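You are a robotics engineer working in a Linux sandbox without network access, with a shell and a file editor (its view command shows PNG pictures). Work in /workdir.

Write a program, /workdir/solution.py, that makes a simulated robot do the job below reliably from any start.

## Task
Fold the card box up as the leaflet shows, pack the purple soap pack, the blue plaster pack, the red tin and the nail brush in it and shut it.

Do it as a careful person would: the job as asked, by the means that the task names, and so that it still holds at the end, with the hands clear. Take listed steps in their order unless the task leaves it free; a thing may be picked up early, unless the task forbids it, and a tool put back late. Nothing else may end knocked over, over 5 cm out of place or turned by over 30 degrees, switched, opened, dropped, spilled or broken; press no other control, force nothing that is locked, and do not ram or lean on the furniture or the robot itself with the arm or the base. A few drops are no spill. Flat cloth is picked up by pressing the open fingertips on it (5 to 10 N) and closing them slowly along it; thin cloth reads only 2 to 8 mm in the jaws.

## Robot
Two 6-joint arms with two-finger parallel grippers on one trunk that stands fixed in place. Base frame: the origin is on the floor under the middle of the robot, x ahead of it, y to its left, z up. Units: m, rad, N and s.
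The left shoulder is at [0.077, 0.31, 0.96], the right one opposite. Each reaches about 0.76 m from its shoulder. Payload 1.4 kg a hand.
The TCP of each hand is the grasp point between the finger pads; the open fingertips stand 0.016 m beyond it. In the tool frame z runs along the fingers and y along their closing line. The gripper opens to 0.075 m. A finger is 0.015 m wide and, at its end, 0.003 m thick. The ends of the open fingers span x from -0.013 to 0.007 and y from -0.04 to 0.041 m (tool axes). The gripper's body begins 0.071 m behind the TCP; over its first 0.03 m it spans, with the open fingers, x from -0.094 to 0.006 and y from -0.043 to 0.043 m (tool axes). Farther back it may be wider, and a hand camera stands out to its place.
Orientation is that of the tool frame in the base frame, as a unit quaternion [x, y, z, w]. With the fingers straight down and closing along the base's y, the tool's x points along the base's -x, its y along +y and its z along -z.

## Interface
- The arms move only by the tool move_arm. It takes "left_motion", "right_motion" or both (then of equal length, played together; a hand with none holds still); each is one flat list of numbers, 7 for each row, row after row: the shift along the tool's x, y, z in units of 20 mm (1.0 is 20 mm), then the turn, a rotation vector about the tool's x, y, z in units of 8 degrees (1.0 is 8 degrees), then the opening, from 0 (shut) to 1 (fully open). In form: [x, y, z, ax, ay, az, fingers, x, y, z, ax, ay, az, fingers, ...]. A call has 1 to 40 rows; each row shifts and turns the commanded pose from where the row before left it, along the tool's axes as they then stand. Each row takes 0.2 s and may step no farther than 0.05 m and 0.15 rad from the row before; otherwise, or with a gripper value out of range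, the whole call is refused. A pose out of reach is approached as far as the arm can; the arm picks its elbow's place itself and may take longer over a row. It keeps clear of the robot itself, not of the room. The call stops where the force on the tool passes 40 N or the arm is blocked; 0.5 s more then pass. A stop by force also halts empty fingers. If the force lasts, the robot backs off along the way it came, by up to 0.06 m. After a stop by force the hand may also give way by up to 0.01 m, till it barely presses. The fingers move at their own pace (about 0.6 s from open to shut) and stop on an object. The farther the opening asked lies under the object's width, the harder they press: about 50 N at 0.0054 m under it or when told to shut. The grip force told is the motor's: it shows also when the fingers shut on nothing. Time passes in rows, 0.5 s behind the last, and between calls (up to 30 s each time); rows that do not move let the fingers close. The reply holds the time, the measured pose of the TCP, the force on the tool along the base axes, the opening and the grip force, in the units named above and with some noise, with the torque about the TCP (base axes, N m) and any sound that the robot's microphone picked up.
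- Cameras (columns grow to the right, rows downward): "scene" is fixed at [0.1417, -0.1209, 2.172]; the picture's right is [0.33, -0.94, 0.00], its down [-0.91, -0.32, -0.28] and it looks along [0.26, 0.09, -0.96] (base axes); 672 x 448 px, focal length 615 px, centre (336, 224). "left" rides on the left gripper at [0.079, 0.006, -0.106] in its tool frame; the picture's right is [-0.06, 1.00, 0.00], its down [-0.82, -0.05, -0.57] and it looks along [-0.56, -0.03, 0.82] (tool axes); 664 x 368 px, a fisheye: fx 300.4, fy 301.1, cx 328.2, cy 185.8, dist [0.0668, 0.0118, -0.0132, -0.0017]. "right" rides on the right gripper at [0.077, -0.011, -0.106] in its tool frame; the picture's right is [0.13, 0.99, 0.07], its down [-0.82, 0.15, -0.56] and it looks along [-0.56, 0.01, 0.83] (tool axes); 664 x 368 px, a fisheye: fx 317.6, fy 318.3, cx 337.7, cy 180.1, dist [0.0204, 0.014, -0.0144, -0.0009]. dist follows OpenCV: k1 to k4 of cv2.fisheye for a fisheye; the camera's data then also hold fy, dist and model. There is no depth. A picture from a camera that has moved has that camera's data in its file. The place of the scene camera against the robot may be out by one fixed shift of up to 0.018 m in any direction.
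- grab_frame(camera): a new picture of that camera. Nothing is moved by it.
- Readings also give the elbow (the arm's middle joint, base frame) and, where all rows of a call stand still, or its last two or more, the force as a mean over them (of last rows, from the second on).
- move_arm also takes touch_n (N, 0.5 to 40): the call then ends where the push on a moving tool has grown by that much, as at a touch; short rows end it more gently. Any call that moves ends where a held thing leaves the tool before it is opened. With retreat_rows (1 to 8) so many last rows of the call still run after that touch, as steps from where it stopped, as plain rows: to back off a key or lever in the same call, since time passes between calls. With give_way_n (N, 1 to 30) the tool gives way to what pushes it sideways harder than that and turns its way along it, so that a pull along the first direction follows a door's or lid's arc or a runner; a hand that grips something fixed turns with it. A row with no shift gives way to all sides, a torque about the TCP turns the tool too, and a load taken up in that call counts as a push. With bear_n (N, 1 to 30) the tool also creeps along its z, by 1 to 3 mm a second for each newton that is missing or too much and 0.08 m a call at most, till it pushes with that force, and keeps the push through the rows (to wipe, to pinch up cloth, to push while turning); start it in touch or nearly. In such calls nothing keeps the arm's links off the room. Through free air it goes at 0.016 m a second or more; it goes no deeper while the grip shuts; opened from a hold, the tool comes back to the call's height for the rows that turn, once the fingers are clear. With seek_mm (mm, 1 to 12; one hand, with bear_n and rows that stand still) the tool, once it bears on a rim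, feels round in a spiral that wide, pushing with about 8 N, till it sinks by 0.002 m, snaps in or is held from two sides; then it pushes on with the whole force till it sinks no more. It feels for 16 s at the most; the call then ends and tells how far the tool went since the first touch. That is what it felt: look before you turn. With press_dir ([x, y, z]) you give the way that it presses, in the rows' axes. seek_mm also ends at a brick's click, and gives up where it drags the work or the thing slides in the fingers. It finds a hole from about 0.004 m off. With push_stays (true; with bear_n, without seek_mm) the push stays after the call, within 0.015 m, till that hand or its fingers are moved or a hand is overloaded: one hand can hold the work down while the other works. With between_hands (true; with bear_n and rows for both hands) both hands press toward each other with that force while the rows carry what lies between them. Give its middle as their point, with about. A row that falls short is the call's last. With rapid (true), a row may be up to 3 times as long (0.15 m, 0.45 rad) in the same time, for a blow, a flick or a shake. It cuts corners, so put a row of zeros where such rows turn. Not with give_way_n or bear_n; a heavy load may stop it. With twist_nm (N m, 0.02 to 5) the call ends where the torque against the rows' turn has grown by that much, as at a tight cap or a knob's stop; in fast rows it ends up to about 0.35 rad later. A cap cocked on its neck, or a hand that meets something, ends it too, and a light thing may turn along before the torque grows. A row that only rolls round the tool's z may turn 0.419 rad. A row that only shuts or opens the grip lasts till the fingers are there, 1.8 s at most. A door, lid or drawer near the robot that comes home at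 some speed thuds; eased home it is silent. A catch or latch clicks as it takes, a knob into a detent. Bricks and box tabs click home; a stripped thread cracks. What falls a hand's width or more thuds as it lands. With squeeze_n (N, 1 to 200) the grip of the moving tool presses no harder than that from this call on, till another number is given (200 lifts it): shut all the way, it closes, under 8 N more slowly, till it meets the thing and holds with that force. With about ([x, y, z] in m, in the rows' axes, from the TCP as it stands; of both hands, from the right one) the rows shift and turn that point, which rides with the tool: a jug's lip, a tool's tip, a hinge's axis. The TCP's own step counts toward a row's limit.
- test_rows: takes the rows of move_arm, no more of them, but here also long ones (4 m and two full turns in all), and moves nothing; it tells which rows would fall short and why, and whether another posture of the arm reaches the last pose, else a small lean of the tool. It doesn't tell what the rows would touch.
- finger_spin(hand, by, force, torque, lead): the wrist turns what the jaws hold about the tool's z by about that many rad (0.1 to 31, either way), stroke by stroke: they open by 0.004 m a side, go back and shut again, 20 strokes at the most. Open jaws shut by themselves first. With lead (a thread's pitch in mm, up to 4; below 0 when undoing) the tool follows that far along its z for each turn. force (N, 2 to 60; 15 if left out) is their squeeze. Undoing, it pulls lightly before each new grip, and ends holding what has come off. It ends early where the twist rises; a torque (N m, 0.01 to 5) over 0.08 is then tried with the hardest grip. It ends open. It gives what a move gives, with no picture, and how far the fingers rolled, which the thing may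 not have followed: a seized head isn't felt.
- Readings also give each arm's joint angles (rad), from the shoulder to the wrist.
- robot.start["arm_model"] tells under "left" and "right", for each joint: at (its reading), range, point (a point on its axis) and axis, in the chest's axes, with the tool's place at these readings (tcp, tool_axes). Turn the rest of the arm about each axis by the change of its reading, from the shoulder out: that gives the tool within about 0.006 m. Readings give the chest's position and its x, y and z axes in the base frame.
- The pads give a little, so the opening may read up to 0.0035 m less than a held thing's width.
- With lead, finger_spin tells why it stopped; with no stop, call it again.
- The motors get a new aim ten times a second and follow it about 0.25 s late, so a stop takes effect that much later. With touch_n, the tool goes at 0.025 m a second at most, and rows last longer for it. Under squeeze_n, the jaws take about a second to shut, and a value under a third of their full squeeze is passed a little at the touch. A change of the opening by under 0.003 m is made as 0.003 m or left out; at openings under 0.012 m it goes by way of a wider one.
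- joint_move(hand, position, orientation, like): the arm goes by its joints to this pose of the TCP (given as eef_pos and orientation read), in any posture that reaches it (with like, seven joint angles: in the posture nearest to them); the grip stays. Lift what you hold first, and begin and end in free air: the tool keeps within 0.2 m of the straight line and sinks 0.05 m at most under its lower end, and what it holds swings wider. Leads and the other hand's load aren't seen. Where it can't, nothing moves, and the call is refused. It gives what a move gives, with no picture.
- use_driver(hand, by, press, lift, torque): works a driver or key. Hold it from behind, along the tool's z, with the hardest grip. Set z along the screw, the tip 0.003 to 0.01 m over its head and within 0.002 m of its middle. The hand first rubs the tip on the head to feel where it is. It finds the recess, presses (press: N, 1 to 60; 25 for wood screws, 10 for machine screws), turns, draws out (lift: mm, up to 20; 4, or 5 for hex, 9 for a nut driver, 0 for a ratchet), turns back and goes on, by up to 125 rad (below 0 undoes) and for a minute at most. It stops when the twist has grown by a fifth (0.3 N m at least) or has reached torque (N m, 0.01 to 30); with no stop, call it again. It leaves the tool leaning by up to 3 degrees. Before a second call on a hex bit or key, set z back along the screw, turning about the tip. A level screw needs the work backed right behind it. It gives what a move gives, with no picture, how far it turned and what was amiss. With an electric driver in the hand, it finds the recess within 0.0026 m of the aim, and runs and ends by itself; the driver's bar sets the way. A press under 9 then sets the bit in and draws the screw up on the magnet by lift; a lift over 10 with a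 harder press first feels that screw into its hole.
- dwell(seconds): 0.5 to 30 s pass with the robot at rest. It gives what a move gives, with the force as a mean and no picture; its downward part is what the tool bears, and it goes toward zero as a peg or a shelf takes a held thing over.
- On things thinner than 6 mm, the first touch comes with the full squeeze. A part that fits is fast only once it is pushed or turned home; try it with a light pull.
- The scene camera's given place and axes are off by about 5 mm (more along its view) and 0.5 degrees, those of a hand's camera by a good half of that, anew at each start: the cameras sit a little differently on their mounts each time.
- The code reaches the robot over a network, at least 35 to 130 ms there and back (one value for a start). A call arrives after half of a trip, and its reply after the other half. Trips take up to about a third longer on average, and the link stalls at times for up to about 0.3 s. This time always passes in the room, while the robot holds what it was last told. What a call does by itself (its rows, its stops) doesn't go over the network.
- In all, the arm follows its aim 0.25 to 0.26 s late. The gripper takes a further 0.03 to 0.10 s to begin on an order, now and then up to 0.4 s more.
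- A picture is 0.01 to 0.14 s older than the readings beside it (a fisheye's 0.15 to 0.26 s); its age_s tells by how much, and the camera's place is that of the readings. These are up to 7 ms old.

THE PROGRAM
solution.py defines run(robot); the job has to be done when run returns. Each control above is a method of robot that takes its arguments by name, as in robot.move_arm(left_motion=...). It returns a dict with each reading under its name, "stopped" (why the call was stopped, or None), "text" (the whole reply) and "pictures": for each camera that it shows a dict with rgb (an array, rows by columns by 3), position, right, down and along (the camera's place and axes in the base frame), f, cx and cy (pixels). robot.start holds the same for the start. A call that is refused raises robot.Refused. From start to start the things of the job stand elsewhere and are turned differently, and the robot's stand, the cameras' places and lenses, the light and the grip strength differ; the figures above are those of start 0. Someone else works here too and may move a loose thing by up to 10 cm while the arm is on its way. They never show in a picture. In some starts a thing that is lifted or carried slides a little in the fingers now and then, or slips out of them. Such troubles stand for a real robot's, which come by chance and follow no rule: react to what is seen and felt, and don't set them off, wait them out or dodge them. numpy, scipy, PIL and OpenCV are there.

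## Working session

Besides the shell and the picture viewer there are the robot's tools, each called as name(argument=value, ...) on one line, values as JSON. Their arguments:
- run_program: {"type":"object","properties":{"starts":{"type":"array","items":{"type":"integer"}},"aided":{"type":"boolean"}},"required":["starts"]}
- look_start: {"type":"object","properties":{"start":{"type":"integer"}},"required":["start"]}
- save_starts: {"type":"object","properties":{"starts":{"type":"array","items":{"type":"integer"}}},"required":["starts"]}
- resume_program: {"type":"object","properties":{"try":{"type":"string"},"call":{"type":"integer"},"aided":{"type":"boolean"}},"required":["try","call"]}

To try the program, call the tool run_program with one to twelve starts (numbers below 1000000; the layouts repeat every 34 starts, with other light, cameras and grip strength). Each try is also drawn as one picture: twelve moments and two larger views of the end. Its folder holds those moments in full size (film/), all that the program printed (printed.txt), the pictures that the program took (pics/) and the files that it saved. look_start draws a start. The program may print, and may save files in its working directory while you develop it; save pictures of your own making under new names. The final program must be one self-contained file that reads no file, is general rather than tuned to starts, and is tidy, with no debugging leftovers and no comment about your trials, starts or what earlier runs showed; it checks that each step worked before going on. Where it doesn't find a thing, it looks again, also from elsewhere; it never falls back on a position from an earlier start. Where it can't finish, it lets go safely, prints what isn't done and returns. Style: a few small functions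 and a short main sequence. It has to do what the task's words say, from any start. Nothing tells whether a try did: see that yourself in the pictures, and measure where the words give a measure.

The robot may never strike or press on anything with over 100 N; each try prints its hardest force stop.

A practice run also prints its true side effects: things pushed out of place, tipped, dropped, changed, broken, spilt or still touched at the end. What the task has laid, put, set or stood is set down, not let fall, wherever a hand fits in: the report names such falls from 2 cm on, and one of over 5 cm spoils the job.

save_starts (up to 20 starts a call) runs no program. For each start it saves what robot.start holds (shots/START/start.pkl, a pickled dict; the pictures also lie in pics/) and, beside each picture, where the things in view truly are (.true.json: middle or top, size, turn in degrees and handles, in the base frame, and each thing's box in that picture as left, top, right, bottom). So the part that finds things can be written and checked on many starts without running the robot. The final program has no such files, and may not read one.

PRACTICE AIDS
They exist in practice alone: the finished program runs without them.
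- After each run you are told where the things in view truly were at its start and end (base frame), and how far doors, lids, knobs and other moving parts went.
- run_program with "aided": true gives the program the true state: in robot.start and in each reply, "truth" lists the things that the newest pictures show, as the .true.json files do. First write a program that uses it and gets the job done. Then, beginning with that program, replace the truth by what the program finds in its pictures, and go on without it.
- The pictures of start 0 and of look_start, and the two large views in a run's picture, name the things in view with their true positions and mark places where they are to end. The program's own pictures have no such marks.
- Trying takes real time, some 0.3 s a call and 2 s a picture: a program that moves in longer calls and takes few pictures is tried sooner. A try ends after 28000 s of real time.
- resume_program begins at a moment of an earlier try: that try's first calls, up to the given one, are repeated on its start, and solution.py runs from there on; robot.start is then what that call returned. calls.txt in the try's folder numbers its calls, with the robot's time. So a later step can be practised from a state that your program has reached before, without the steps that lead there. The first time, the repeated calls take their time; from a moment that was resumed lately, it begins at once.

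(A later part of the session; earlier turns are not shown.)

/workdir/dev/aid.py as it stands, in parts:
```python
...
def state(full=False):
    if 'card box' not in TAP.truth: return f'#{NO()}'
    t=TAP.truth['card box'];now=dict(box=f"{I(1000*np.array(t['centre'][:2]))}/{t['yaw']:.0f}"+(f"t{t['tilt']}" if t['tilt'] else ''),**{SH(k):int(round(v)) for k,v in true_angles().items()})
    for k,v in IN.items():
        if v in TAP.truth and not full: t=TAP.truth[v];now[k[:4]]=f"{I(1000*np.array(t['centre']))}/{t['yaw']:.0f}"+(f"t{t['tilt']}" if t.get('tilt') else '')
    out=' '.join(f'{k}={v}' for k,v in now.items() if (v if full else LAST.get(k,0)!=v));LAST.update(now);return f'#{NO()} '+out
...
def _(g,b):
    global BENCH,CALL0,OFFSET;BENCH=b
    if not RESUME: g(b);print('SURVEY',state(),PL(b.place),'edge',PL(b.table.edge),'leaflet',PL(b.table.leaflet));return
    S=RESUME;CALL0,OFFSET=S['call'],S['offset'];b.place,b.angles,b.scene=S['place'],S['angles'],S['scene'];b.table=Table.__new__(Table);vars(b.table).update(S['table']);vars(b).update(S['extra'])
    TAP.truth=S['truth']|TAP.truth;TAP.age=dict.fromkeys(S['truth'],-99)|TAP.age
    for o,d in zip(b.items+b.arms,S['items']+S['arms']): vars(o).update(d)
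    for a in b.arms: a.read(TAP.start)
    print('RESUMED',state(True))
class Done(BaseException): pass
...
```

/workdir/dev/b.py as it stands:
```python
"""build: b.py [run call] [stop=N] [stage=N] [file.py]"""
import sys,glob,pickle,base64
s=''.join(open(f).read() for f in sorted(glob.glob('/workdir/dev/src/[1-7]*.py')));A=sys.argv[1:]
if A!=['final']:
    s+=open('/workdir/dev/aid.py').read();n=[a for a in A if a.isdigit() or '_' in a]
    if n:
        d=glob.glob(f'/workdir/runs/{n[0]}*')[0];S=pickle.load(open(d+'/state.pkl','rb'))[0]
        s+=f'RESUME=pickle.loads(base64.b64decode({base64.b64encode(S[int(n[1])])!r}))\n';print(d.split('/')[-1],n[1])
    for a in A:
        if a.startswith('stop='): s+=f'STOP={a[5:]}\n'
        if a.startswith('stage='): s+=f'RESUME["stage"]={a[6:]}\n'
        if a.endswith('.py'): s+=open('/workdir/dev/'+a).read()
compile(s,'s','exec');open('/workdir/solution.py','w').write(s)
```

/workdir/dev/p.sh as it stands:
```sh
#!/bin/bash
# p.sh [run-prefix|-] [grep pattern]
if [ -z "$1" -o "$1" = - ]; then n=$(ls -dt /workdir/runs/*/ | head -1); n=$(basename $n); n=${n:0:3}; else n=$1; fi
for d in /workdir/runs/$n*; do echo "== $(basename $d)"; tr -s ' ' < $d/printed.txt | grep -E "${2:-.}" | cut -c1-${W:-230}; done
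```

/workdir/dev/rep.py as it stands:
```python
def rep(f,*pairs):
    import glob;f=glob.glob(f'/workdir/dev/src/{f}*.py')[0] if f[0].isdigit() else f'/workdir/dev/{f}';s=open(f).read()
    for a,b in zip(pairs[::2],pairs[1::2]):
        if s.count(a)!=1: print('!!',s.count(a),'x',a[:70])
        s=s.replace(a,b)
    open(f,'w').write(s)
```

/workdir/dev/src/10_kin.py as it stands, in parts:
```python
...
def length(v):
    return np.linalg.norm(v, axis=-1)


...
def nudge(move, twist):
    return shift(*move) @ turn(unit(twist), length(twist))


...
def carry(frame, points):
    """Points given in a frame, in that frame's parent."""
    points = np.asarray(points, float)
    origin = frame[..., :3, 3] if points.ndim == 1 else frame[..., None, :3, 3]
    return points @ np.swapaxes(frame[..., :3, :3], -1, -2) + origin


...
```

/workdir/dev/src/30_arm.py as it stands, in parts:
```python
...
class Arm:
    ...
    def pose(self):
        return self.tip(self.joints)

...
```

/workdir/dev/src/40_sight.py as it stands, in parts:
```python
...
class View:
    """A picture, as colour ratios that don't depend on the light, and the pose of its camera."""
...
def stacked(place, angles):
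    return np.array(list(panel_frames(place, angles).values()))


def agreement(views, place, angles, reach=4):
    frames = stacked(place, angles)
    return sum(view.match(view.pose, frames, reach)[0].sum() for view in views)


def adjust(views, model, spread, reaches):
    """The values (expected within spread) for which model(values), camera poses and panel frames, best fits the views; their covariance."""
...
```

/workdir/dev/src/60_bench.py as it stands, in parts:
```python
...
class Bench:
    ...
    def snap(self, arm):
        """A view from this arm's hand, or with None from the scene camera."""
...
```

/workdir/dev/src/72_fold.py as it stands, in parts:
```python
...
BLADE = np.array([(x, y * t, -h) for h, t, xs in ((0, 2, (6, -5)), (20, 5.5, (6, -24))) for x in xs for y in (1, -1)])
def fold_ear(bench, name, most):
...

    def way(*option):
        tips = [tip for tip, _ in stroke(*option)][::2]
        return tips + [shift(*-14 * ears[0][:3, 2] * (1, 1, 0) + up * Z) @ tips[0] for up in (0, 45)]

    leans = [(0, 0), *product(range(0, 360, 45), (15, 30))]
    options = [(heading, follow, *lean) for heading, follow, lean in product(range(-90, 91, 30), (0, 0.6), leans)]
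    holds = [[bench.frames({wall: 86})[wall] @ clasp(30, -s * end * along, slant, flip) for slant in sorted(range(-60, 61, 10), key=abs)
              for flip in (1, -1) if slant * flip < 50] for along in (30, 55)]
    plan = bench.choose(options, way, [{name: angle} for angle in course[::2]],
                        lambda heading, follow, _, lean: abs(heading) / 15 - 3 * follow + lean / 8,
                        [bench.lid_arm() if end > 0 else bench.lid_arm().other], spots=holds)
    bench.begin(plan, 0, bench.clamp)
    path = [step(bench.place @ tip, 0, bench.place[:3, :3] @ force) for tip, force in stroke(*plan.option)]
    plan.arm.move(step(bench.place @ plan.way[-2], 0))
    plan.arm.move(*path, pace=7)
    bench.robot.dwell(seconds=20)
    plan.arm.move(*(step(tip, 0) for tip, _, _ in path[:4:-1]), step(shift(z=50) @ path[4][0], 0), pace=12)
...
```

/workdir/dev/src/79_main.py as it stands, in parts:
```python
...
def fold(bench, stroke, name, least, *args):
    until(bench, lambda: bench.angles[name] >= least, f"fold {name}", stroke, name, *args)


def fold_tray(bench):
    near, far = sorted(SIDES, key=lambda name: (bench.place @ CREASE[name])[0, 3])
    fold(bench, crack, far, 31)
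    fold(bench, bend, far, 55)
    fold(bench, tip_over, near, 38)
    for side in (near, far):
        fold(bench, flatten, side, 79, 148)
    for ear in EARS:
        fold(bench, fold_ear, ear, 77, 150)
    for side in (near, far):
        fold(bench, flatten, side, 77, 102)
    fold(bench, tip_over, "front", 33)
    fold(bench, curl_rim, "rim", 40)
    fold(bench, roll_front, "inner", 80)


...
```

```bash
cd /workdir; W=170 dev/p.sh 077 | sed -n '/STAGE 8/,$p' | head -50; sed -n '/^BULK/,/^RADIUS/p' dev/src/10_kin.py; sed -n 1,20p dev/src/45_items.py
```

```text
STAGE 8 fold_ear e+- 150 t850 #377 box=433,-54/2 s+=81 e++=95 e+-=-1 s-=86 w-=44 e-+=96 e--=-13
 chose fold_ear r 0 0 135 15 sc13 pin 99,55,30 0s
 look #383 moved -1,0/0 z743.1 BAD err 0,1/0.5 e--=-1(-13) 1s
 take #384 s+=85 e++=110 |l 96,47,50 e-3,-8,20 F2,-1,-4 w40.3
 grip #385 box=432,-50/0 s+=91 e++=111 |l 99,47,49 e1,-8,19 F1,0,-3 w2.3
 travel #386 box=433,-51/0 |r 125,-116,69 e-1,-1,-3 F0,0,-1 w0.0
 look #390 moved 35,3/57 z743.5 BAD err 34,4/59.0 e++=95(111) 1s
fold ('ear', 1, -1): the box has moved
 withdraw #391 box=430,-52/1 s+=84 e++=96 |l 71,-31,51 e0,-1,2 F0,0,0 w22.6
 withdraw #392 s+=81 e++=95 |l 103,-13,102 e1,1,-3 F0,1,1 w22.6
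 withdraw #393 |r -51,-140,67 e1,1,-1 F0,0,-1 w20.3
 withdraw #394 |r -50,-132,135 e-1,-3,-1 F1,0,-3 w20.3
 look #401 moved -7,6/0 z754.2 ti~0 fr~111 ri~-11 ba~2 s+~81 e++~93 e+-~-1 s-~84 w-~43 e-+~95 e--~96 BAD err 29,0/58.4 fr=111(-0) ri=-11(-0) e--=96(-13) 10s
STAGE 8 fold_ear e+- 150 t904 #401 box=430,-52/1 s+=81 e++=95 e+-=-1 s-=86 w-=44 e-+=96 e--=-13
 SLIDE 450,-53/58 > 420,-60/10
 chose __init__ r s- 0 0 -1 sc14 0s
 look #406 moved 0,2/0 z754.7 BAD err 27,2/58.7 1s
 take #407 |r -100,-2,26 e1,-3,-1 F0,1,-1 w38.2
 grip #408 |r -100,-2,25 e1,-2,-2 F0,1,-1 w0.0
fold ('ear', 1, -1): the jaws missed the card
 withdraw #409 |r -97,-4,23 e3,-2,-2 F0,0,0 w20.0
 withdraw #410 |r -100,-2,92 e0,-1,-3 F0,0,0 w20.0
 look #415 moved 0,0/-0 z758.1 ti~0 fr~-1 ri~-6 in~7 s+~82 e++~93 e+-~-1 s-~84 w-~83 e-+~95 e--~-13 BAD err 28,1/58.2 ri=-6(-0) in=7(0) w-=83(44) 5s
STAGE 8 fold_ear e+- 150 t938 #415 box=430,-52/1 s+=81 e++=95 e+-=-1 s-=86 w-=44 e-+=96 e--=-13
 SLIDE 448,-52/58 > 420,-60/10
 chose __init__ r s- 0 0 -1 sc14 0s
 look #420 moved 0,1/0 z758.3 BAD err 27,2/58.6 ri=-5(-0) in=7(0) 1s
 take #421 |r -101,-2,27 e0,-2,0 F0,1,-2 w39.0
 grip #422 |r -101,-2,25 e-1,-2,-2 F0,1,-2 w0.0
fold ('ear', 1, -1): the jaws missed the card
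 withdraw #423 |l 356,390,251 e-1,1,2 F0,0,-1 w42.4
 withdraw #424 |r -100,-2,24 e1,0,-1 F0,0,0 w20.0
 withdraw #425 |r -100,-1,92 e1,1,-3 F0,0,0 w20.0
 look #430 moved 0,-1/0 z758.8 ti~0 fr~-1 ri~-6 in~7 s+~82 e++~94 e+-~-1 s-~84 w-~83 e-+~95 e--~-13 BAD err 28,1/58.3 ri=-6(-0) in=7(0) w-=83(44) 4s
STAGE 8 fold_ear e+- 150 t968 #430 box=430,-52/1 s+=81 e++=95 e+-=-1 s-=86 w-=44 e-+=96 e--=-13
 SLIDE 449,-51/58 > 420,-60/10
 chose __init__ r s- 0 0 -1 sc14 0s
 look #435 moved 0,1/0 z759.0 BAD err 27,2/58.6 ri=-6(-0) in=8(0) 1s
 take #436 |r -101,-2,25 e0,-2,-2 F0,1,-2 w38.0
 grip #437 |r -102,-3,24 e-1,-3,-3 F0,1,-1 w0.0
fold ('ear', 1, -1): the jaws missed the card
 withdraw #438 |r -102,-3,20 e0,0,-3 F0,0,1 w20.0
 withdraw #439 |r -102,-2,91 e-1,0,-3 F0,0,0 w20.0
 look #444 moved 1,-2/-0 z759.0 ti~0 fr~-1 ri~-7 in~8 s+~82 e++~93 e+-~-1 s-~84 w-~43 e-+~95 e--~-13 BAD err 29,1/58.3 ri=-7(-0) in=8(0) 3s
STAGE 8 fold_ear e+- 150 t996 #444 box=430,-52/1 s+=81 e++=95 e+-=-1 s-=86 w-=44 e-+=96 e--=-13
 SLIDE 450,-52/58 > 420,-60/10
 chose __init__ r s- 0 0 -1 sc14 0s
 look #449 moved 0,1/0 z759.2 BAD err 28,2/58.6 ri=-6(-0) in=8(0) 1s
 take #450 |r -101,-2,26 e0,-2,-1 F0,1,-2 w39.0
 grip #451 |r -100,-2,26 e0,-2,-1 F0,1,-2 w0.0
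BULK = np.array(  # the arm as balls (link, centre, radius); the last three are the fingers
    [(6, x, y, -100, 15) for x in (-82, -44, -6) for y in (-32, 32)]
    + [(6, -44, 0, -135, 31), (6, 45, 0, -131, 12), (6, 88, 0, -133, 24), (6, -50, 0, -65, 12)]
    + [(4, 0, 0, -5, 34), (3, 69, 0, -76, 36), (3, 52, 0, -38, 32), (3, 5, 0, 0, 50)]
    + [(2, x, 0, 60, 39) for x in (200, 150, 100, 50)]
    + [(6, -18, 0, -65, 26), (6, -15, 0, -38, 18), (6, -6, 0, -18, 12)],
    float,
)
RADIUS = BULK[:, 4]


# ---------------------------------------------------------------- the things to pack

TALL = 22
KINDS = {  # usual length and width, and a test of how much greener, warmer and brighter than the table a spot is
    "soap pack": ((73, 47), lambda green, warm, bright: (green < -0.72) & (warm > -0.55) & (warm < 0.1 - 0.35 * green) & (bright < 0)),
    "plaster pack": ((74, 47), lambda green, warm, bright: (warm < -0.6) & (green > 0.8 * warm)),
    "tin": ((51, 51), lambda green, warm, bright: (green < -0.75) & (warm > 0.1 - 0.45 * green)),
    "nail brush": ((82, 32), lambda green, warm, bright: (warm - green > 0.3) & (warm > 0.02) & (green > -0.7) & (bright + warm > -0.1)),
}
COMPASS = np.array([cos(np.arange(360)), sin(np.arange(360))])


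def ground(middle, across, pitch):
    """A level mesh of points."""
    x, y = np.meshgrid(*(np.arange(-half, half + 1, pitch) for half in across), indexing="ij")
    return np.dstack([x, y, 0 * x]) + middle
```

```bash
cd /workdir/dev; cat > /tmp/ed.py <<'E'
from rep import rep
rep('aid.py',"""    print('RESUMED',state(True))""","""    v=View(TAP.grab_frame(camera='scene')['pictures']['scene'])
    if length((v.pose-b.scene)[:3,3])>45:
        F=stacked(b.place,b.angles);x=adjust([v],lambda x:([v.pose@nudge(x[:3],x[3:])],F),np.repeat((20.,2),3),(30,16,8,4,2))[0];b.scene=v.pose@nudge(x[:3],x[3:])
    print('RESUMED',state(True),agreement([b.snap(None)],b.place,b.angles))""")
rep('72',"""              for flip in (1, -1) if slant * flip < 50] for along in (30, 55)]
""","""              for flip in (1, -1) if slant * flip < 50] for along in (25, 40, 55)]
    holds = [[hold for hold in row if abs(carry(hold, BLADE)[:, 1]).max() < 68] for row in holds]
""")
rep('79',"fold(bench, fold_ear, ear, 77, 150)","fold(bench, fold_ear, ear, 80, 146)")
E
./py /tmp/ed.py; ./py b.py 077 377 stop=14; cat dry.py
```

```text
077_start84 377
"""kinematic dry run of the whole job on layouts; look is a no-op"""
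exec(open("/workdir/dev/off.py").read())
import traceback
class Mock:
    class Refused(Exception): pass
    def __init__(s,n):
        s.start=shot(n)[0];s.T={h:tip_of(s.start,h)@inverse(TIP) for h in SIDE};s.r=dict(s.start);s.r['text']='';s.sq=200;s.t=0;s.calls=0;s.w={h:.075 for h in SIDE}
    def move_arm(s,**kw):
        s.r=dict(s.r);s.sq=kw.get('squeeze_n',s.sq);s.calls+=1
        for h in SIDE:
            rows=np.reshape(kw.get(h+'_motion',[]),(-1,7));s.t+=.2*len(rows)+.3
            for row in rows:
                s.T[h]=s.T[h]@nudge(row[:3]*20,row[3:6]*8);s.r[h+'_width']=row[6]*.075 if row[6] else .0025 if s.sq>20 else (.047 if s.w[h]>.074 else .033) if s.sq==8 else .042
                if row[6]: s.w[h]=row[6]*.075
            if kw and not len(rows): continue
            j=solve_joints(h,s.T[h]@TIP);g=SIDE[h];a=B.arms[h=='right']
            if kw and abs(j-a.goal).max()<25: j=a.goal-a.slack(a.goal)
            s.r[h+'_joint angles']=np.radians([-g*j[0],j[1],0,j[2]+90,j[3]+90,g*j[4]+90,g*j[5]]);s.r[h+'_eef_pos']=s.T[h][:3,3]/1e3;s.r[h+'_orientation']=Rotation.from_matrix(s.T[h][:3,:3]).as_quat()
        return s.r
    def dwell(s,seconds): s.t+=seconds;return s.r
    def joint_move(s,hand,position,orientation,**k): return s.r
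OUT=[];VERB=os.environ.get('V')
def say(*a): OUT.append(' '.join(map(str,a)))
def short(n): return n if isinstance(n,str) else n.name[:4] if isinstance(n,Item) else n[0][0]+''.join('+-'[v<0] for v in n[1:])
def survey(b):
    global B;B=b;o=bench_of(N);b.place,b.table,b.items=o.place,o.table,o.items
    for it in b.items:
        if it.place is None: it.place=shift(400,-520,b.place[2,3]-1.5);it.size=np.array(it.size)
        it.last=it.place
    for a in b.arms: a.move(*(step(tip,JAW) for tip in a.tip(np.linspace(a.goal,TUCKED,16))))
    b.park()
def find_items(b,items):
    for it in items: it.place=it.last
LOOKS=0
def look(b,*a):
    global LOOKS;LOOKS+=1
Bench.look=look;Item.measure=lambda *a:True
def wrapf(name,f):
    g=globals()[name]
    def h(*a,**k): return f(g,*a,**k)
    globals()[name]=h
def _sl(g,b,p): say(f'[{CUR}>{p[0,3]:.0f},{p[1,3]:.0f}/{yaw(p):.0f}]');g(b,p)
def _as(g,b,it,p): g(b,it,p);it.last=it.place;say(f'({short(it)} {it.place[0,3]:.0f},{it.place[1,3]:.0f})' if VERB else f'({short(it)})')
def until(b,done,task,stroke,*args):
    global CUR;CUR=stroke.__name__[:5]+(' '+short(args[0]) if args else '')
    if not done() or stroke is flatten: clear_table(b,[b.place]);stroke(b,*args)
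wrapf('slide',_sl);wrapf('set_aside',_as)
_tr=Bench.travel;_mv=Arm.move
def move(a,*p,**k):
    if k.get('pace')==45:
        r=B.room(a,a.solve(np.array([s[0] for s in p]))[0],B.place,avoid=a.other.balls(a.other.joints))
        if r.min()<0: say(f'!room {CUR} {r[0]:.0f} {r.min():.0f} {r[-1]:.0f}')
    _mv(a,*p,**k)
Arm.move=move
if VERB:
    _ch=Bench.choose
    def ch(b,*a,**k): p=_ch(b,*a,**k);say('\n',CUR,p.arm.side[0],p.option,round(p.score),'' if p.pin is None else p.pin[:3,3]);return p
    Bench.choose=ch
Bench.withdraw=lambda b:say('FAIL',CUR,[f'{f.name}' for f in traceback.extract_tb(sys.exc_info()[2])][-4:],sys.exc_info()[1])
import io,contextlib
if __name__=='__main__':
  for N in map(int,sys.argv[1:]):
    OUT.clear();LOOKS=0;CUR='';t0=time.time();m=Mock(N)
    with contextlib.redirect_stdout(io.StringIO()):
        try: run(m)
        except Exception: say('CRASH',CUR,[(f.name,f.lineno) for f in traceback.extract_tb(sys.exc_info()[2])][-3:],repr(sys.exc_info()[1])[:100])
    print(N,f'{time.time()-t0:.0f}s',*([f'robot {m.t:.0f}s calls {m.calls} looks {LOOKS}'] if VERB else []),*OUT,flush=True)
```

resume_program(try="077_start84", call=377, aided=true)

```text
start 84: the program ran to its end; ended at 1157 s after 133 calls; force stops 1, the hardest at 77 N; side effects: cw kit front is still touched; cw kit inner is still touched; cw kit left dust is still touched; picture: runs/078_start84/film.png
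truly, at the start (base frame, m): card box middle [0.412, -0.129, 0.742], turned 1.0 degrees; purple soap pack middle [0.484, 0.269, 0.752], turned 66.0 degrees; card box inside top [0.412, -0.127, 0.744], turned 1.0 degrees; blue plaster pack middle [0.373, -0.433, 0.75], turned -16.0 degrees; red tin middle [0.596, 0.329, 0.75], turned -70.0 degrees; nail brush middle [0.553, -0.408, 0.752], turned 9.0 degrees; card box wall top middle [0.414, -0.265, 0.742], turned to -0.0 degrees (shut 90.0, open 0.0); card box inner wall middle [0.414, -0.294, 0.742], turned to -0.0 degrees (shut 90.0, open 0.0); card box front wall middle [0.413, -0.236, 0.742], turned to -0.0 degrees (shut 90.0, open 0.0); card box left front ear middle [0.291, -0.238, 0.742], turned to -0.0 degrees (shut 90.0, open 0.0); card box left side middle [0.29, -0.131, 0.742], turned to 0.0 degrees (shut 90.0, open 0.0); card box right front ear middle [0.535, -0.235, 0.742], turned to -0.0 degrees (shut 90.0, open 0.0); card box right side middle [0.534, -0.128, 0.742], turned to 0.0 degrees (shut 90.0, open 0.0); card box back wall middle [0.411, -0.022, 0.742], turned to -0.0 degrees (shut 90.0, open 0.0); card box left back ear middle [0.289, -0.024, 0.742], turned to 0.0 degrees (shut 90.0, open 0.0); card box lid flap middle [0.408, 0.178, 0.742], turned to 0.0 degrees (shut 90.0, open 0.0)
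truly, at the end (base frame, m): card box middle [0.288, -0.409, 0.993], turned 38.0 degrees; purple soap pack middle [0.509, 0.445, 0.752], turned 1.0 degrees; card box inside top [0.286, -0.408, 0.994], turned 38.0 degrees; blue plaster pack middle [0.373, -0.433, 0.75], turned -16.0 degrees; red tin middle [0.596, 0.329, 0.75], turned -70.0 degrees; nail brush middle [0.553, -0.408, 0.752], turned 9.0 degrees; card box front wall middle [0.312, -0.486, 1.035], turned to 77.7 degrees (shut 90.0, open 0.0); card box inner wall middle [0.289, -0.469, 1.047], turned to 80.6 degrees (shut 90.0, open 0.0); card box wall top middle [0.297, -0.491, 1.058], turned to 42.0 degrees (shut 90.0, open 0.0); card box left front ear middle [0.263, -0.513, 0.996], turned to 88.6 degrees (shut 90.0, open 0.0); card box right side middle [0.336, -0.361, 1.067], turned to 88.6 degrees (shut 90.0, open 0.0); card box left side middle [0.209, -0.461, 0.959], turned to 88.6 degrees (shut 90.0, open 0.0); card box right back ear middle [0.283, -0.311, 1.032], turned to 94.6 degrees (shut 90.0, open 0.0); card box left back ear middle [0.19, -0.377, 0.954], turned to 83.3 degrees (shut 90.0, open 0.0); card box back wall middle [0.24, -0.317, 0.965], turned to -1.3 degrees (shut 90.0, open 0.0); card box lid middle [0.193, -0.23, 0.941], turned to 3.8 degrees (shut 90.0, open 0.0)
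truly, parts that move: card box wall top turns from 90 (shut) to 0 (open) degrees: -0 at the start, -1.7 to 96.3 on the way, 42 at the end; card box inner wall turns from 90 (shut) to 0 (open) degrees: -0 at the start, -0.6 to 101.1 on the way, 80.6 at the end; card box front wall turns from 90 (shut) to 0 (open) degrees: -0 at the start, -0 to 88.9 on the way, 77.7 at the end; card box left front ear turns from 90 (shut) to 0 (open) degrees: -0 at the start, -13.4 to 155.9 on the way, 88.6 at the end; card box left side turns from 90 (shut) to 0 (open) degrees: 0 at the start, 0 to 92 on the way, 88.6 at the end; card box right front ear turns from 90 (shut) to 0 (open) degrees: -0 at the start, -1.2 to 153.4 on the way, 88.6 at the end; card box right side turns from 90 (shut) to 0 (open) degrees: 0 at the start, 0 to 92 on the way, 88.6 at the end; card box back wall turns from 90 (shut) to 0 (open) degrees: -0 at the start, -1.5 to 11.6 on the way, -1.3 at the end
```

```bash
cd /workdir; W=170 dev/p.sh - | head -150
```

```text
== 078_start84
RESUMED #378 box=433,-54/2 s+=81 e++=95 e+-=-1 s-=86 w-=44 e-+=96 e--=-13 233.19756553847458
STAGE 8 fold_ear e+- 146 t850 #379 box=433,-54/2 s+=81 e++=95 e+-=-1 s-=86 w-=44 e-+=96 e--=-13
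 chose fold_ear r 0 0 270 30 sc14 pin 99,25,30 0s
 travel #380 soap=509,445,752/1 plas=373,-433,750/-16 tin=596,329,750/-70 nail=553,-408,752/9 |l 94,25,77 e-5,0,-3 F0,1,2 w40.0
 look #384 moved 3,0/-0 z744.1 err 3,0/0.2 e--=-7(-13) 1s
 take #385 |l 96,25,30 e-3,0,0 F0,0,0 w40.0
 grip #386 box=431,-54/2 s+=86 |l 95,25,29 e-4,0,-1 F0,0,0 w2.1
 travel #387 s+=85 |r 122,-112,73 e1,-3,-3 F0,1,0 w0.0
 look #391 moved -2,0/-0 z745.2 err 3,1/0.1 1s
 fold_ear #392 |r 120,-111,25 e-2,-2,-6 F1,1,0 w0.0
 fold_ear #393 box=430,-53/1 e+-=153 |r 73,-43,36 e5,0,2 F1,1,-1 w0.0
 fold_ear #395 e+-=92 |r 65,-94,81 e0,2,-3 F0,-1,0 w0.0
 lift #397 s+=81 |l 97,26,94 e0,0,-5 F0,0,0 w30.4
 look #402 moved -3,0/-0 z744.8 e+-~94 s+~83 err 0,-1/0.6 1s
STAGE 9 fold_ear e-- 146 t919 #402 box=430,-53/1 s+=81 e++=95 e+-=92 s-=86 w-=44 e-+=96 e--=-13
 chose fold_ear r 60 0.6 0 0 sc8 pin -99,40,30 0s
 look #407 moved 1,1/0 z744.8 err 2,0/0.2 1s
 take #408 |l -101,42,28 e-2,2,-2 F0,0,1 w40.3
 grip #409 |l -100,41,29 e-1,1,-1 F0,0,1 w2.1
 look #415 moved -1,1/-0 z745.5 err 1,1/0.2 1s
 fold_ear #416 |r -134,-110,26 e-1,-2,-1 F0,1,-4 w0.0
 fold_ear #417 box=437,-47/2 e--=156 |r -74,-53,30 e-3,-1,-1 F-1,1,-2 w0.0
 fold_ear #419 box=436,-48/2 e--=93 |r -70,-102,80 e0,-1,0 F0,0,-2 w0.0
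 look #426 moved 6,2/1 z745.1 e--~0 s-~84 BAD err 1,-1/0.1 e--=0(93) 1s
STAGE 12 tip_over fr t988 #426 box=436,-48/2 s+=81 e++=95 e+-=92 s-=86 w-=44 e-+=96 e--=93
 chose __init__ r s- -45 20 1 sc14 0s
 look #431 moved 0,1/0 z745.0 err 1,0/0.1 1s
 take #432 s-=92 |r -97,50,36 e1,5,19 F1,-2,-7 w35.9
 grip #433 box=447,-40/9 e+-=91 e-+=93 |r -91,45,37 e7,0,21 F-1,-1,-6 w4.9
 lead #434 box=450,-134/-2t79 fr=79 ba=-2 s-=88 e-+=88 e--=92 |r -90,-101,135 e8,-3,9 F-1,4,-6 w2.1
 lead #436 box=444,-80/2t43 fr=45 s-=86 |r -93,-19,115 e4,2,3 F-1,1,-4 w2.1
 lead #437 box=440,-60/1t12 fr=44 ba=12 |r -95,46,40 e2,1,24 F0,0,-5 w2.1
 release #438 box=443,-56/0 fr=42 ba=0 s+=80 s-=88 e-+=83 |r -99,62,71 e3,-3,-1 F-1,2,4 w30.4
 look #443 moved 5,-10/-2 z744.8 fr~41 s+~82 s-~85 BAD err 0,-4/0.2 e-+=92(83) e--=96(92) 1s
STAGE 13 curl_rim ri t1044 #443 box=443,-56/0 fr=42 s+=80 e++=95 e+-=91 s-=88 w-=44 e-+=83 e--=92
 chose __init__ r in -25 30 -1 sc13 0s
 look #448 moved 2,6/0 z745.3 err 3,3/0.1 ri=-4(-0) e--=96(92) 1s
 take #449 |r -25,-121,36 e0,0,-1 F0,0,0 w36.4
 grip #450 box=443,-54/0 fr=41 ri=-2 in=-1 |r -24,-121,36 e1,0,0 F0,0,0 w2.3
 lead #451 box=446,-55/3 fr=45 ri=96 in=5 s-=90 e--=105 |r -15,-118,38 e10,11,23 F2,-3,-6 w2.3
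 lead #453 box=446,-52/0 fr=29 ri=66 in=2 s-=88 e--=93 |r -21,-123,29 e4,3,1 F-1,0,4 w2.1
 release #454 box=446,-53/0 fr=35 ri=55 in=1 |r -62,-119,91 e1,-2,-2 F-1,1,4 w29.6
 look #459 moved 1,1/-0 z745.4 fr~33 ri~63 in~-5 err 1,0/0.0 ri=63(55) in=-5(1) s-=82(88) e--=98(93) 1s
STAGE 14 roll_front in t1079 #459 box=446,-53/0 fr=35 ri=55 in=1 s+=80 e++=95 e+-=91 s-=88 w-=44 e-+=83 e--=93
 chose roll_front r 0 0 -1 sc14 pin 0,30,2 0s
 look #464 moved -1,1/0 z745.2 err 0,2/0.2 ri=61(55) in=-5(1) e--=98(93) 1s
 press #465 |l -3,30,13 e-3,0,-1 F0,1,2 w1.6
 press #466 |l -4,27,2 e-4,-3,1 F0,-1,-9 w1.6
 look #471 moved 1,-5/-0 z744.4 err 1,-3/0.1 ri=59(55) in=-6(1) e--=99(93) 1s
 roll_front #472 |r 0,-179,42 e0,-4,-3 F1,1,-1 w49.7
 roll_front #473 |r 0,-143,40 e0,-2,-5 F0,1,0 w55.6
 roll_front #474 fr=66 ri=60 |r 0,-95,51 e0,-4,-7 F0,2,-1 w55.4
 roll_front #475 fr=76 ri=69 in=2 |r 0,-79,50 e0,-3,-6 F-1,2,-3 w55.6
 insist #476 ri=70 |r 0,-79,50 e0,-3,-6 F0,3,-2 w55.4
 insist #477 fr=78 |r 0,-77,51 e0,-1,-6 F0,3,-2 w55.4
 roll_front #478 fr=79 ri=91 in=7 s+=88 e+-=99 |r 0,-74,38 e0,1,1 F-1,0,-6 w55.9
 roll_front #479 fr=75 ri=95 in=10 s+=90 e+-=95 s-=90 e--=90 |r 1,-70,41 e1,2,9 F-1,2,-11 w39.3
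 roll_front #480 fr=80 ri=56 in=69 s+=92 e--=91 |r 1,-69,37 e1,4,10 F-1,1,-11 w31.7
 insist #481 |r 1,-70,37 e1,3,10 F-1,0,-11 w31.5
 insist #482 fr=81 ri=57 |r 2,-70,37 e2,3,10 F-1,-1,-11 w31.2
 roll_front #483 fr=87 ri=38 in=101 e+-=94 s-=88 |r 1,-68,35 e1,6,11 F0,0,-7 w24.4
 >> #484 stopped in row 2 (right hand): the held thing left the tool; the commanded pose is now the measured one
 insist #485 fr=86 ri=63 in=84 s+=89 e+-=89 s-=89 e--=89 |l -4,33,3 e-3,-3,0 F0,-1,-10 w1.6
 insist #486 ri=64 in=83 |r 2,-71,32 e2,3,8 F-1,-1,-6 w22.6
 insist #486 |r 2,-71,32 e2,3,8 F-1,-1,-6 w22.6
 insist #487 fr=87 |r 2,-72,32 e2,3,8 F0,-2,-6 w22.6
 >> #488 stopped in row 3 (right hand): the held thing left the tool; the commanded pose is now the measured one
 roll_front #489 fr=88 ri=78 in=86 e+-=90 e--=90 |l -4,33,2 e-4,-3,0 F0,-1,-10 w1.6
 roll_front #490 |r 1,-71,29 e1,6,8 F0,1,-3 w16.1
 roll_front #490 |r 1,-71,29 e1,6,8 F0,1,-3 w16.1
 insist #491 |r 1,-72,29 e1,4,8 F0,-1,-4 w16.1
 insist #492 fr=89 |r 1,-73,29 e1,3,7 F-1,-2,-4 w15.9
 roll_front #493 in=90 |r 1,-73,30 e1,6,9 F-1,2,-8 w13.3
 insist #494 |r 0,-73,29 e0,6,9 F-1,0,-8 w13.3
 insist #495 |r 0,-72,29 e0,6,9 F-1,-1,-8 w13.3
 grip #496 in=91 |r 1,-72,29 e1,6,9 F-1,-1,-8 w13.5
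 roll_front #497 |r 1,-71,19 e1,8,7 F0,1,-20 w16.4
 >> #498 stopped in row 2 (right hand): the force on the tool passed its limit at 77 N (the readings are from after the stop); the commanded pose is now the measured one
 release #498 ri=77 in=89 |r 5,-70,1 e0,0,0 F0,0,0 w26.8
fold inner: stopped in row 2 (right hand): the force on the tool passed its limit at 77 N (the readings are from after the stop); the commanded pose is now the measured o
 withdraw #499 box=446,-55/0 fr=88 in=85 |l -5,27,5 e1,-7,3 F0,1,-1 w22.1
 withdraw #500 box=446,-57/0 in=83 |l -25,45,61 e-6,1,-9 F0,0,1 w22.1
 withdraw #501 box=446,-65/-1 fr=84 ri=64 in=63 s+=88 e+-=89 s-=88 e--=89 |r 5,-68,2 e0,1,0 F0,0,0 w46.3
 withdraw #502 box=441,-69/0t4 fr=82 ri=58 in=68 ba=-1 |r 0,-71,66 e-5,0,-6 F1,0,3 w46.5
 travel #503 box=440,-69/0t4 |l -143,510,263 e-2,-3,2 F0,0,0 w22.1
 >> #505 the right upper arm leant on something, up to 5 N
 travel #505 box=288,-409/38t38 fr=78 ri=43 in=80 ba=-2 li=4 s+=89 s-=89 |r -134,-404,272 e11,11,7 F-1,-2,-8 w48.1
 look #510 ri=42 in=81 ba=-1 moved 5,-1/1 z743.0 ti~69 fr~94 ri~98 in~89 ba~121 li~-2 fl~128 s+~90 e++~94 e+-~90 s-~115 w-~79 e-+~83 e--~90 BAD err 333,201/-33.3 fr=94(78
STAGE 15 tip_over ba t1156 #510 box=288,-409/38t38 fr=78 ri=42 in=81 ba=-1 li=4 s+=89 e++=95 e+-=89 s-=89 w-=44 e-+=83 e--=89
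END t1156 #510 box=288,-409/38t38 fr=78 ri=42 in=81 ba=-1 li=4 s+=89 e++=95 e+-=89 s-=89 w-=44 e-+=83 e--=89
 
```

```bash
cd /workdir; sed -n '/^def roll_front/,/^def twist/p' dev/old/src2/70_fold.py; grep -l -i click runs/*/printed.txt
```

```text
def roll_front(bench):
    """One finger raises the front wall and rolls it over the ears, then the jaws pinch the two layers together."""
    crease, rest = CREASE["front"], [bench.angles[name] for name in ROLL]
    stages = [(*rest, -55, 0, 0), (70, rest[1], rest[2], -55, 0.7, 0.5), (84, rest[1], rest[2], -45, 0.8, 1.5), (80, 62, 45, -35, -1, 2.5),
              (78, 68, 57, None, -1, 4), (80, 72, 70, None, -1, 3), (83, 72, 83, None, 0, 0), (86, 72, 96, None, 1, -1), (90, 72, 108, None, 2, -1)]

    def stroke(along, slant, flip):
        pose = astride("front", along, slant, flip)
        for *angles, tilt, inward, down in stages:
            face = inverse(crease) @ bench.frames(dict(zip(ROLL, angles)))["inner"]
            tip, width = carry(face, (33, 0, -HALF)), 55
            if tilt is None:
                span = 22 * ray(angles[0]) + HALF * X - tip
                width, tilt = length(span), min(atan(span[2], span[0]), angles[0] - 90)
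            yield pose(tip[0], tip[2], width, tilt), width, crease[:3, :3] @ (-inward, 0, -down)

    def way(*option):
        tips = [point[0] for point in stroke(*option)]
        return tips + [shift(*crease[:3, :3] @ (out, 0, up)) @ tips[0] for out, up in ((35, 0), (55, 50))]

    arm, option = bench.choose(product((0,), (-40, -20, 0, 20, 40), (1, -1)), way, [dict(zip(ROLL, stage)) for stage in stages],
                               lambda along, slant, flip: abs(slant) / 5, may_slide=False, fingers=False)
    bench.hold(arm, way(*option), [(0, y) for y in (30, 45, 60)], [{}], -2 * bench.place[:3, 1] - 12 * Z)
    bench.travel(arm, bench.place @ way(*option)[-1], 50)
    bench.look(arm)
    arm.move(step(bench.place @ way(*option)[-2], 50))
    inward = bench.place[:3, 1]
    for k, (tip, width, force) in enumerate(stroke(*option)):
        arm.move(step(bench.place @ tip, width * (width > 12), bench.place[:3, :3] @ force, -option[2] * width / 2), pace=5, squeeze_n=30)
        if arm.width < 1:
            raise Trouble("the fingers slid off the wall")
        if k > 1:
            arm.insist(inward, 3, 2)
            arm.insist(-inward, 3, 2)
    deep = bench.place @ astride("front", *option)(-8, 8, 10, -2)
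    arm.move(step(arm.pose, 17, 2 * inward))
    arm.move(step(deep, 17, 2 * inward - 5 * Z), pace=5)
    arm.insist(-Z)
    arm.grip(0, 12)
    arm.move(step(arm.pose, 0, -5 * Z))
    bench.lift(arm.other)
    bench.hold(arm, [inverse(bench.place) @ deep], [(x, -77, 55) for x in (-50, 50, -65, 65, -80, 80)], [dict.fromkeys(PARENT, 0)], -5 * Z, False)
    for force in (8, 11, 14, 17, 20):
        arm.other.move(step(arm.other.target, 2, -force * Z))
    arm.grip(0, 30)
    arm.move(step(arm.target, 0, -5 * Z))
    bench.robot.grab_frame(camera=arm.side)
    release(arm, 75)
    bench.let_go(arm)
    bench.look(arm)


def clasp(radius, along, slant, flip):
    """The hand's pose, in a panel's frame, when it grips that panel by its faces."""
    return shift(radius, along) @ turn(Y, 90) @ turn(X, slant) @ turn(Z, -90 * flip) @ DOWN


def tipped(name, angle):
    """The blank rolled up about this crease, with the crease's panel flat on the table."""
    return {name: angle, "tipped": CREASE[name] @ turn(Y, angle) @ inverse(CREASE[name])}


def take(bench, names, bite, alongs, course, mosts, arms=None, may_slide=True, ahead=0):
    """Grip one of these panels so that it can be led through the states course(most), for the first of mosts in reach.
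    Jaws that come turned ahead of the panel fold it that far as they shut."""
    depth = DEPTH[names[0]]
    entry = shift(depth - bite / 2 / cos(ahead)) @ turn(-Y, ahead) @ shift(bite / 2 - depth)
    away, jaw = shift(z=-bite - 25), 36 + bite * sin(ahead) / cos(ahead)

    def way(name, *style):
        tips = frames[name] @ clasp(depth - bite, *style)
        return [*tips, *(tips[[0, -1]] @ away)]

    options = [option for option in product(names, alongs, range(-80, 81, 10), (1, -1)) if option[2] * option[3] <= 50 - ahead / 3]
    for most in mosts:
        frames = {name: np.array([bench.frames()[name] @ entry] + [bench.frames(state)[name] for state in course(most)]) for name in names}
        if bench.scores(np.array([way(*option) for option in options]), [{}] + course(most), bench.place, arms, fingers=False).max() >= CLEAR:
            break
    arm, option = bench.choose(options, way, [{}] + course(most), lambda *o: abs(o[2]) / 15, arms, may_slide, fingers=False)
    name, grip = option[0], clasp(depth - bite, *option[1:4])
    bench.park(arm.other)
    bench.travel(arm, bench.frames(place=bench.place)[name] @ entry @ grip @ away, jaw)
    bench.look(arm)
    arm.move(step(bench.frames(place=bench.place)[name] @ entry @ grip, jaw), pace=12)

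    def lead(*points):
        """Each point is a state, with a force to press on the table with and the place for that."""
        if arm.jaw:
            arm.grip(0)
        arm.move(*(step(bench.frames(state, bench.place)[name] @ grip, 0, -force * Z, at=carry(bench.place, at))
                   for state, force, at in points), pace=7)

    def drop():
        release(arm, bite + 25)
        bench.park(arm)
        bench.look(arm)

    return arm, most, lead, drop


def tip_over(bench, name, mosts, at):
    """Take the blank by a side and roll it onto a flat panel, which creases that."""

    def course(most):
        return [tipped(name, angle) for angle in np.linspace(0, most, 6)]

    _, most, lead, drop = take(bench, SIDES, 36, (-55, -30, 0, 30, 55), course, mosts)
    lead(*((state, 3, at) for state in course(most)[1:]))
    bench.robot.dwell(seconds=10)
    lead(*((state, 1, 0 * X) for state in course(most)[::-1]))
    bench.angles[name] = springs_to(most)
    drop()


def slide(bench, place):
    """Take the blank by a side wall and slide it to another place."""
    states = [{"tipped": blend(np.eye(4), inverse(bench.place) @ place, share)} for share in np.linspace(0, 1, 4)]
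    _, _, lead, drop = take(bench, SIDES, 30, (-30, 0, 30), lambda _: states, [0], may_slide=False)
    lead(*((state, 1, state["tipped"][:3, 3]) for state in states))
    bench.place = place
    drop()


def curl_rim(bench):
    """Twist the inner wall, which stands out into the air, with the front wall nearly on the table."""
    rest = bench.angles["front"]

    def course(most):
        return [{"front": low, "rim": angle} for low, angle in ((rest, 0), (25, 45), (15, 90), (15, most), (20, springs_to(most)), (rest - 12, springs_to(most)))]

    arm, most, lead, drop = take(bench, ["inner"], 52, (-25, 0, 25), course, (145, 130, 115))
    lead(*((state, 1, CREASE["front"][:3, 3]) for state in course(most)[1:4]))
    bench.robot.dwell(seconds=5)
    lead(*((state, 0, 0 * X) for state in course(most)[4:]))
    bench.angles |= course(most)[-1]
    drop()


def twist(bench, name, alongs, mosts):
runs/062_start16/printed.txt
```

```bash
cd /workdir; W=200 dev/p.sh 062 | tail -42; for r in 060 061; do W=200 dev/p.sh $r | tail -14; done
```

```text
== 062_start16
CHOSE roll_front right (0, 0, -1)
CHOSE hold left (0, 20, 0, 35)
roll_front #289 box=453,-79/-10 fw=52 wt=48 iw=57 rs=87 rbe=78 rfe=85 ls=81 lbe=85 lfe=84 |r -2,-135,37 e-2,-2,-2 F0,1,0 w49.6
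roll_front #290 |r 0,-100,37 e0,-2,-2 F0,1,0 w55.5
roll_front #291 fw=62 wt=49 rs=86 rfe=86 lfe=89 |r -2,-80,36 e-2,-1,0 F0,1,-1 w55.5
roll_front #292 fw=73 rfe=87 ls=83 lfe=103 |r 0,-69,35 e0,1,2 F0,2,-3 w55.8
roll_front #293 fw=68 wt=50 iw=62 ls=86 lfe=98 |r -1,-76,36 e-1,-2,0 F0,0,-4 w55.8
roll_front #294 fw=71 wt=46 iw=72 rs=89 rfe=88 ls=90 lfe=97 |r 0,-76,36 e0,-4,4 F0,2,-8 w39.7
insist #295 iw=73 |r 0,-75,36 e0,-4,4 F0,2,-7 w39.4
 >> stopped in row 2 (right hand): the held thing left the tool; the commanded pose is now the measured one
insist #298 fw=72 wt=44 iw=77 rs=90 ls=91 lfe=93 |r -1,-75,35 e-1,-4,3 F0,3,-7 w36.9
roll_front #299 fw=76 wt=24 iw=100 rfe=90 ls=92 lfe=94 |r 0,-75,36 e0,-2,9 F-1,2,-12 w32.9
roll_front #300 fw=80 wt=11 iw=115 rfe=91 |r 0,-74,37 e0,1,13 F-1,2,-11 w30.1
roll_front #301 fw=85 wt=9 iw=121 rs=89 rfe=89 |r -1,-71,36 e-1,5,14 F0,1,-7 w27.9
insist #302 fw=88 wt=35 iw=113 ls=89 lfe=89 |r -1,-74,34 e-1,2,12 F0,0,-4 w20.1
roll_front #303 box=453,-80/-10 fw=90 wt=60 iw=119 rfe=90 lfe=90 |r 0,-76,31 e0,2,11 F0,2,-3 w8.4
roll_front #304 fw=89 wt=58 iw=104 ls=87 |r 0,-73,31 e1,3,0 F0,2,0 w16.4
roll_front #305 wt=66 iw=106 ls=88 |r -1,-75,5 e-1,4,-3 F0,1,-3 w16.1
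roll_front #307 fw=90 wt=70 iw=110 |r -1,-78,2 e0,-1,0 F0,0,-5 w9.3
CHOSE hold left (4, 35, -25, 70)
roll_front #312 box=453,-80/-10t1 wt=72 iw=108 bw=-1 |l -85,-77,52 e-5,0,-3 F0,0,-8 w2.5
roll_front #313 box=453,-80/-10t2 |l -86,-77,51 e-6,0,-4 F0,0,-12 w2.8
roll_front #314 wt=73 |l -87,-77,50 e-7,0,-5 F0,0,-15 w2.8
roll_front #315 wt=74 iw=107 |l -89,-76,48 e-9,1,-7 F0,0,-17 w3.1
roll_front #316 wt=77 iw=104 ls=89 |l -90,-76,47 e-10,1,-8 F0,1,-20 w3.4
roll_front #318 box=452,-80/-10t2 wt=78 iw=103 |r -1,-79,1 e1,-2,-1 F0,0,-4 w8.7
 >> heard: click, click
release #320 box=452,-80/-10 wt=84 iw=95 bw=0 |r -2,-85,38 e-1,-7,-4 F0,1,3 w29.8
== #323 box=431,-90/-21 fw=90 wt=84 iw=95 rs=89 rbe=78 rfe=90 ls=89 lbe=85 lfe=90
END #323 box=431,-90/-21 fw=90 wt=84 iw=95 rs=89 rbe=78 rfe=90 ls=89 lbe=85 lfe=90
 
roll_front #234 fw=85 wt=93 iw=10 rs=90 rfe=89 ls=92 lfe=104 |r 0,-70,38 e0,1,15 F-1,2,-14 w33.2
roll_front #235 wt=90 iw=16 lfe=103 |r 0,-71,40 e0,3,20 F-1,3,-17 w31.0
roll_front #236 wt=85 iw=25 lfe=102 |r 0,-71,42 e0,5,23 F-1,2,-19 w30.1
insist #237 wt=83 iw=29 lfe=101 |r 0,-71,41 e0,5,23 F-1,1,-17 w29.8
insist #238 wt=81 iw=32 lfe=100 |r 0,-72,41 e0,4,23 F0,0,-17 w28.8
roll_front #239 fw=89 wt=96 iw=64 rfe=90 ls=90 lfe=90 |r 0,-75,33 e0,3,15 F0,2,-11 w14.9
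insist #240 |r 0,-75,33 e0,3,15 F0,1,-11 w14.3
insist #241 |r 1,-76,33 e1,2,15 F0,1,-12 w14.3
roll_front #243 |r 0,-76,32 e0,3,14 F0,3,-18 w14.3
roll_front #245 wt=95 iw=65 |r 0,-76,32 e0,3,14 F0,3,-18 w14.3
release #247 box=453,-79/-10 fw=70 wt=65 iw=40 rs=88 rfe=88 ls=85 lfe=87 |r 0,-80,57 e0,-1,-1 F0,0,3 w29.5
== #250 box=453,-79/-10 fw=50 wt=56 iw=36 rs=87 rbe=78 rfe=85 ls=81 lbe=85 lfe=84
END #250 box=453,-79/-10 fw=50 wt=56 iw=36 rs=87 rbe=78 rfe=85 ls=81 lbe=85 lfe=84
 
insist #265 fw=71 |r -1,-76,36 e-1,-4,4 F0,3,-8 w38.7
insist #266 |r -2,-76,35 e-2,-4,4 F0,4,-8 w38.7
roll_front #267 fw=77 wt=35 iw=90 rfe=91 ls=91 lfe=91 |r -1,-74,35 e-1,-1,8 F0,1,-10 w32.5
roll_front #268 fw=85 wt=42 iw=98 rfe=89 ls=90 lfe=89 |r -1,-73,34 e-1,1,10 F0,1,-4 w23.9
 >> stopped in row 3 (right hand): the held thing left the tool; the commanded pose is now the measured one
roll_front #271 fw=88 wt=71 iw=92 rfe=90 ls=88 lfe=90 |r -1,-75,30 e-1,2,8 F0,1,-2 w15.5
roll_front #272 fw=90 wt=73 iw=100 |r -1,-75,30 e-1,3,10 F-1,2,-6 w11.5
insist #273 wt=72 |r -1,-76,30 e-1,2,10 F-1,1,-6 w11.2
roll_front #275 |r -1,-76,28 e-1,2,8 F-1,2,-18 w11.2
roll_front #277 wt=69 iw=105 lfe=91 |r -1,-76,28 e-1,2,8 F0,2,-18 w10.2
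release #279 fw=66 wt=50 iw=57 rs=87 rfe=87 ls=83 lfe=85 |r -1,-80,59 e-1,-1,-1 F0,0,2 w30.7
== #282 box=453,-79/-10 fw=52 wt=48 iw=57 rs=87 rbe=78 rfe=85 ls=81 lbe=85 lfe=84
END #282 box=453,-79/-10 fw=52 wt=48 iw=57 rs=87 rbe=78 rfe=85 ls=81 lbe=85 lfe=84
 
```

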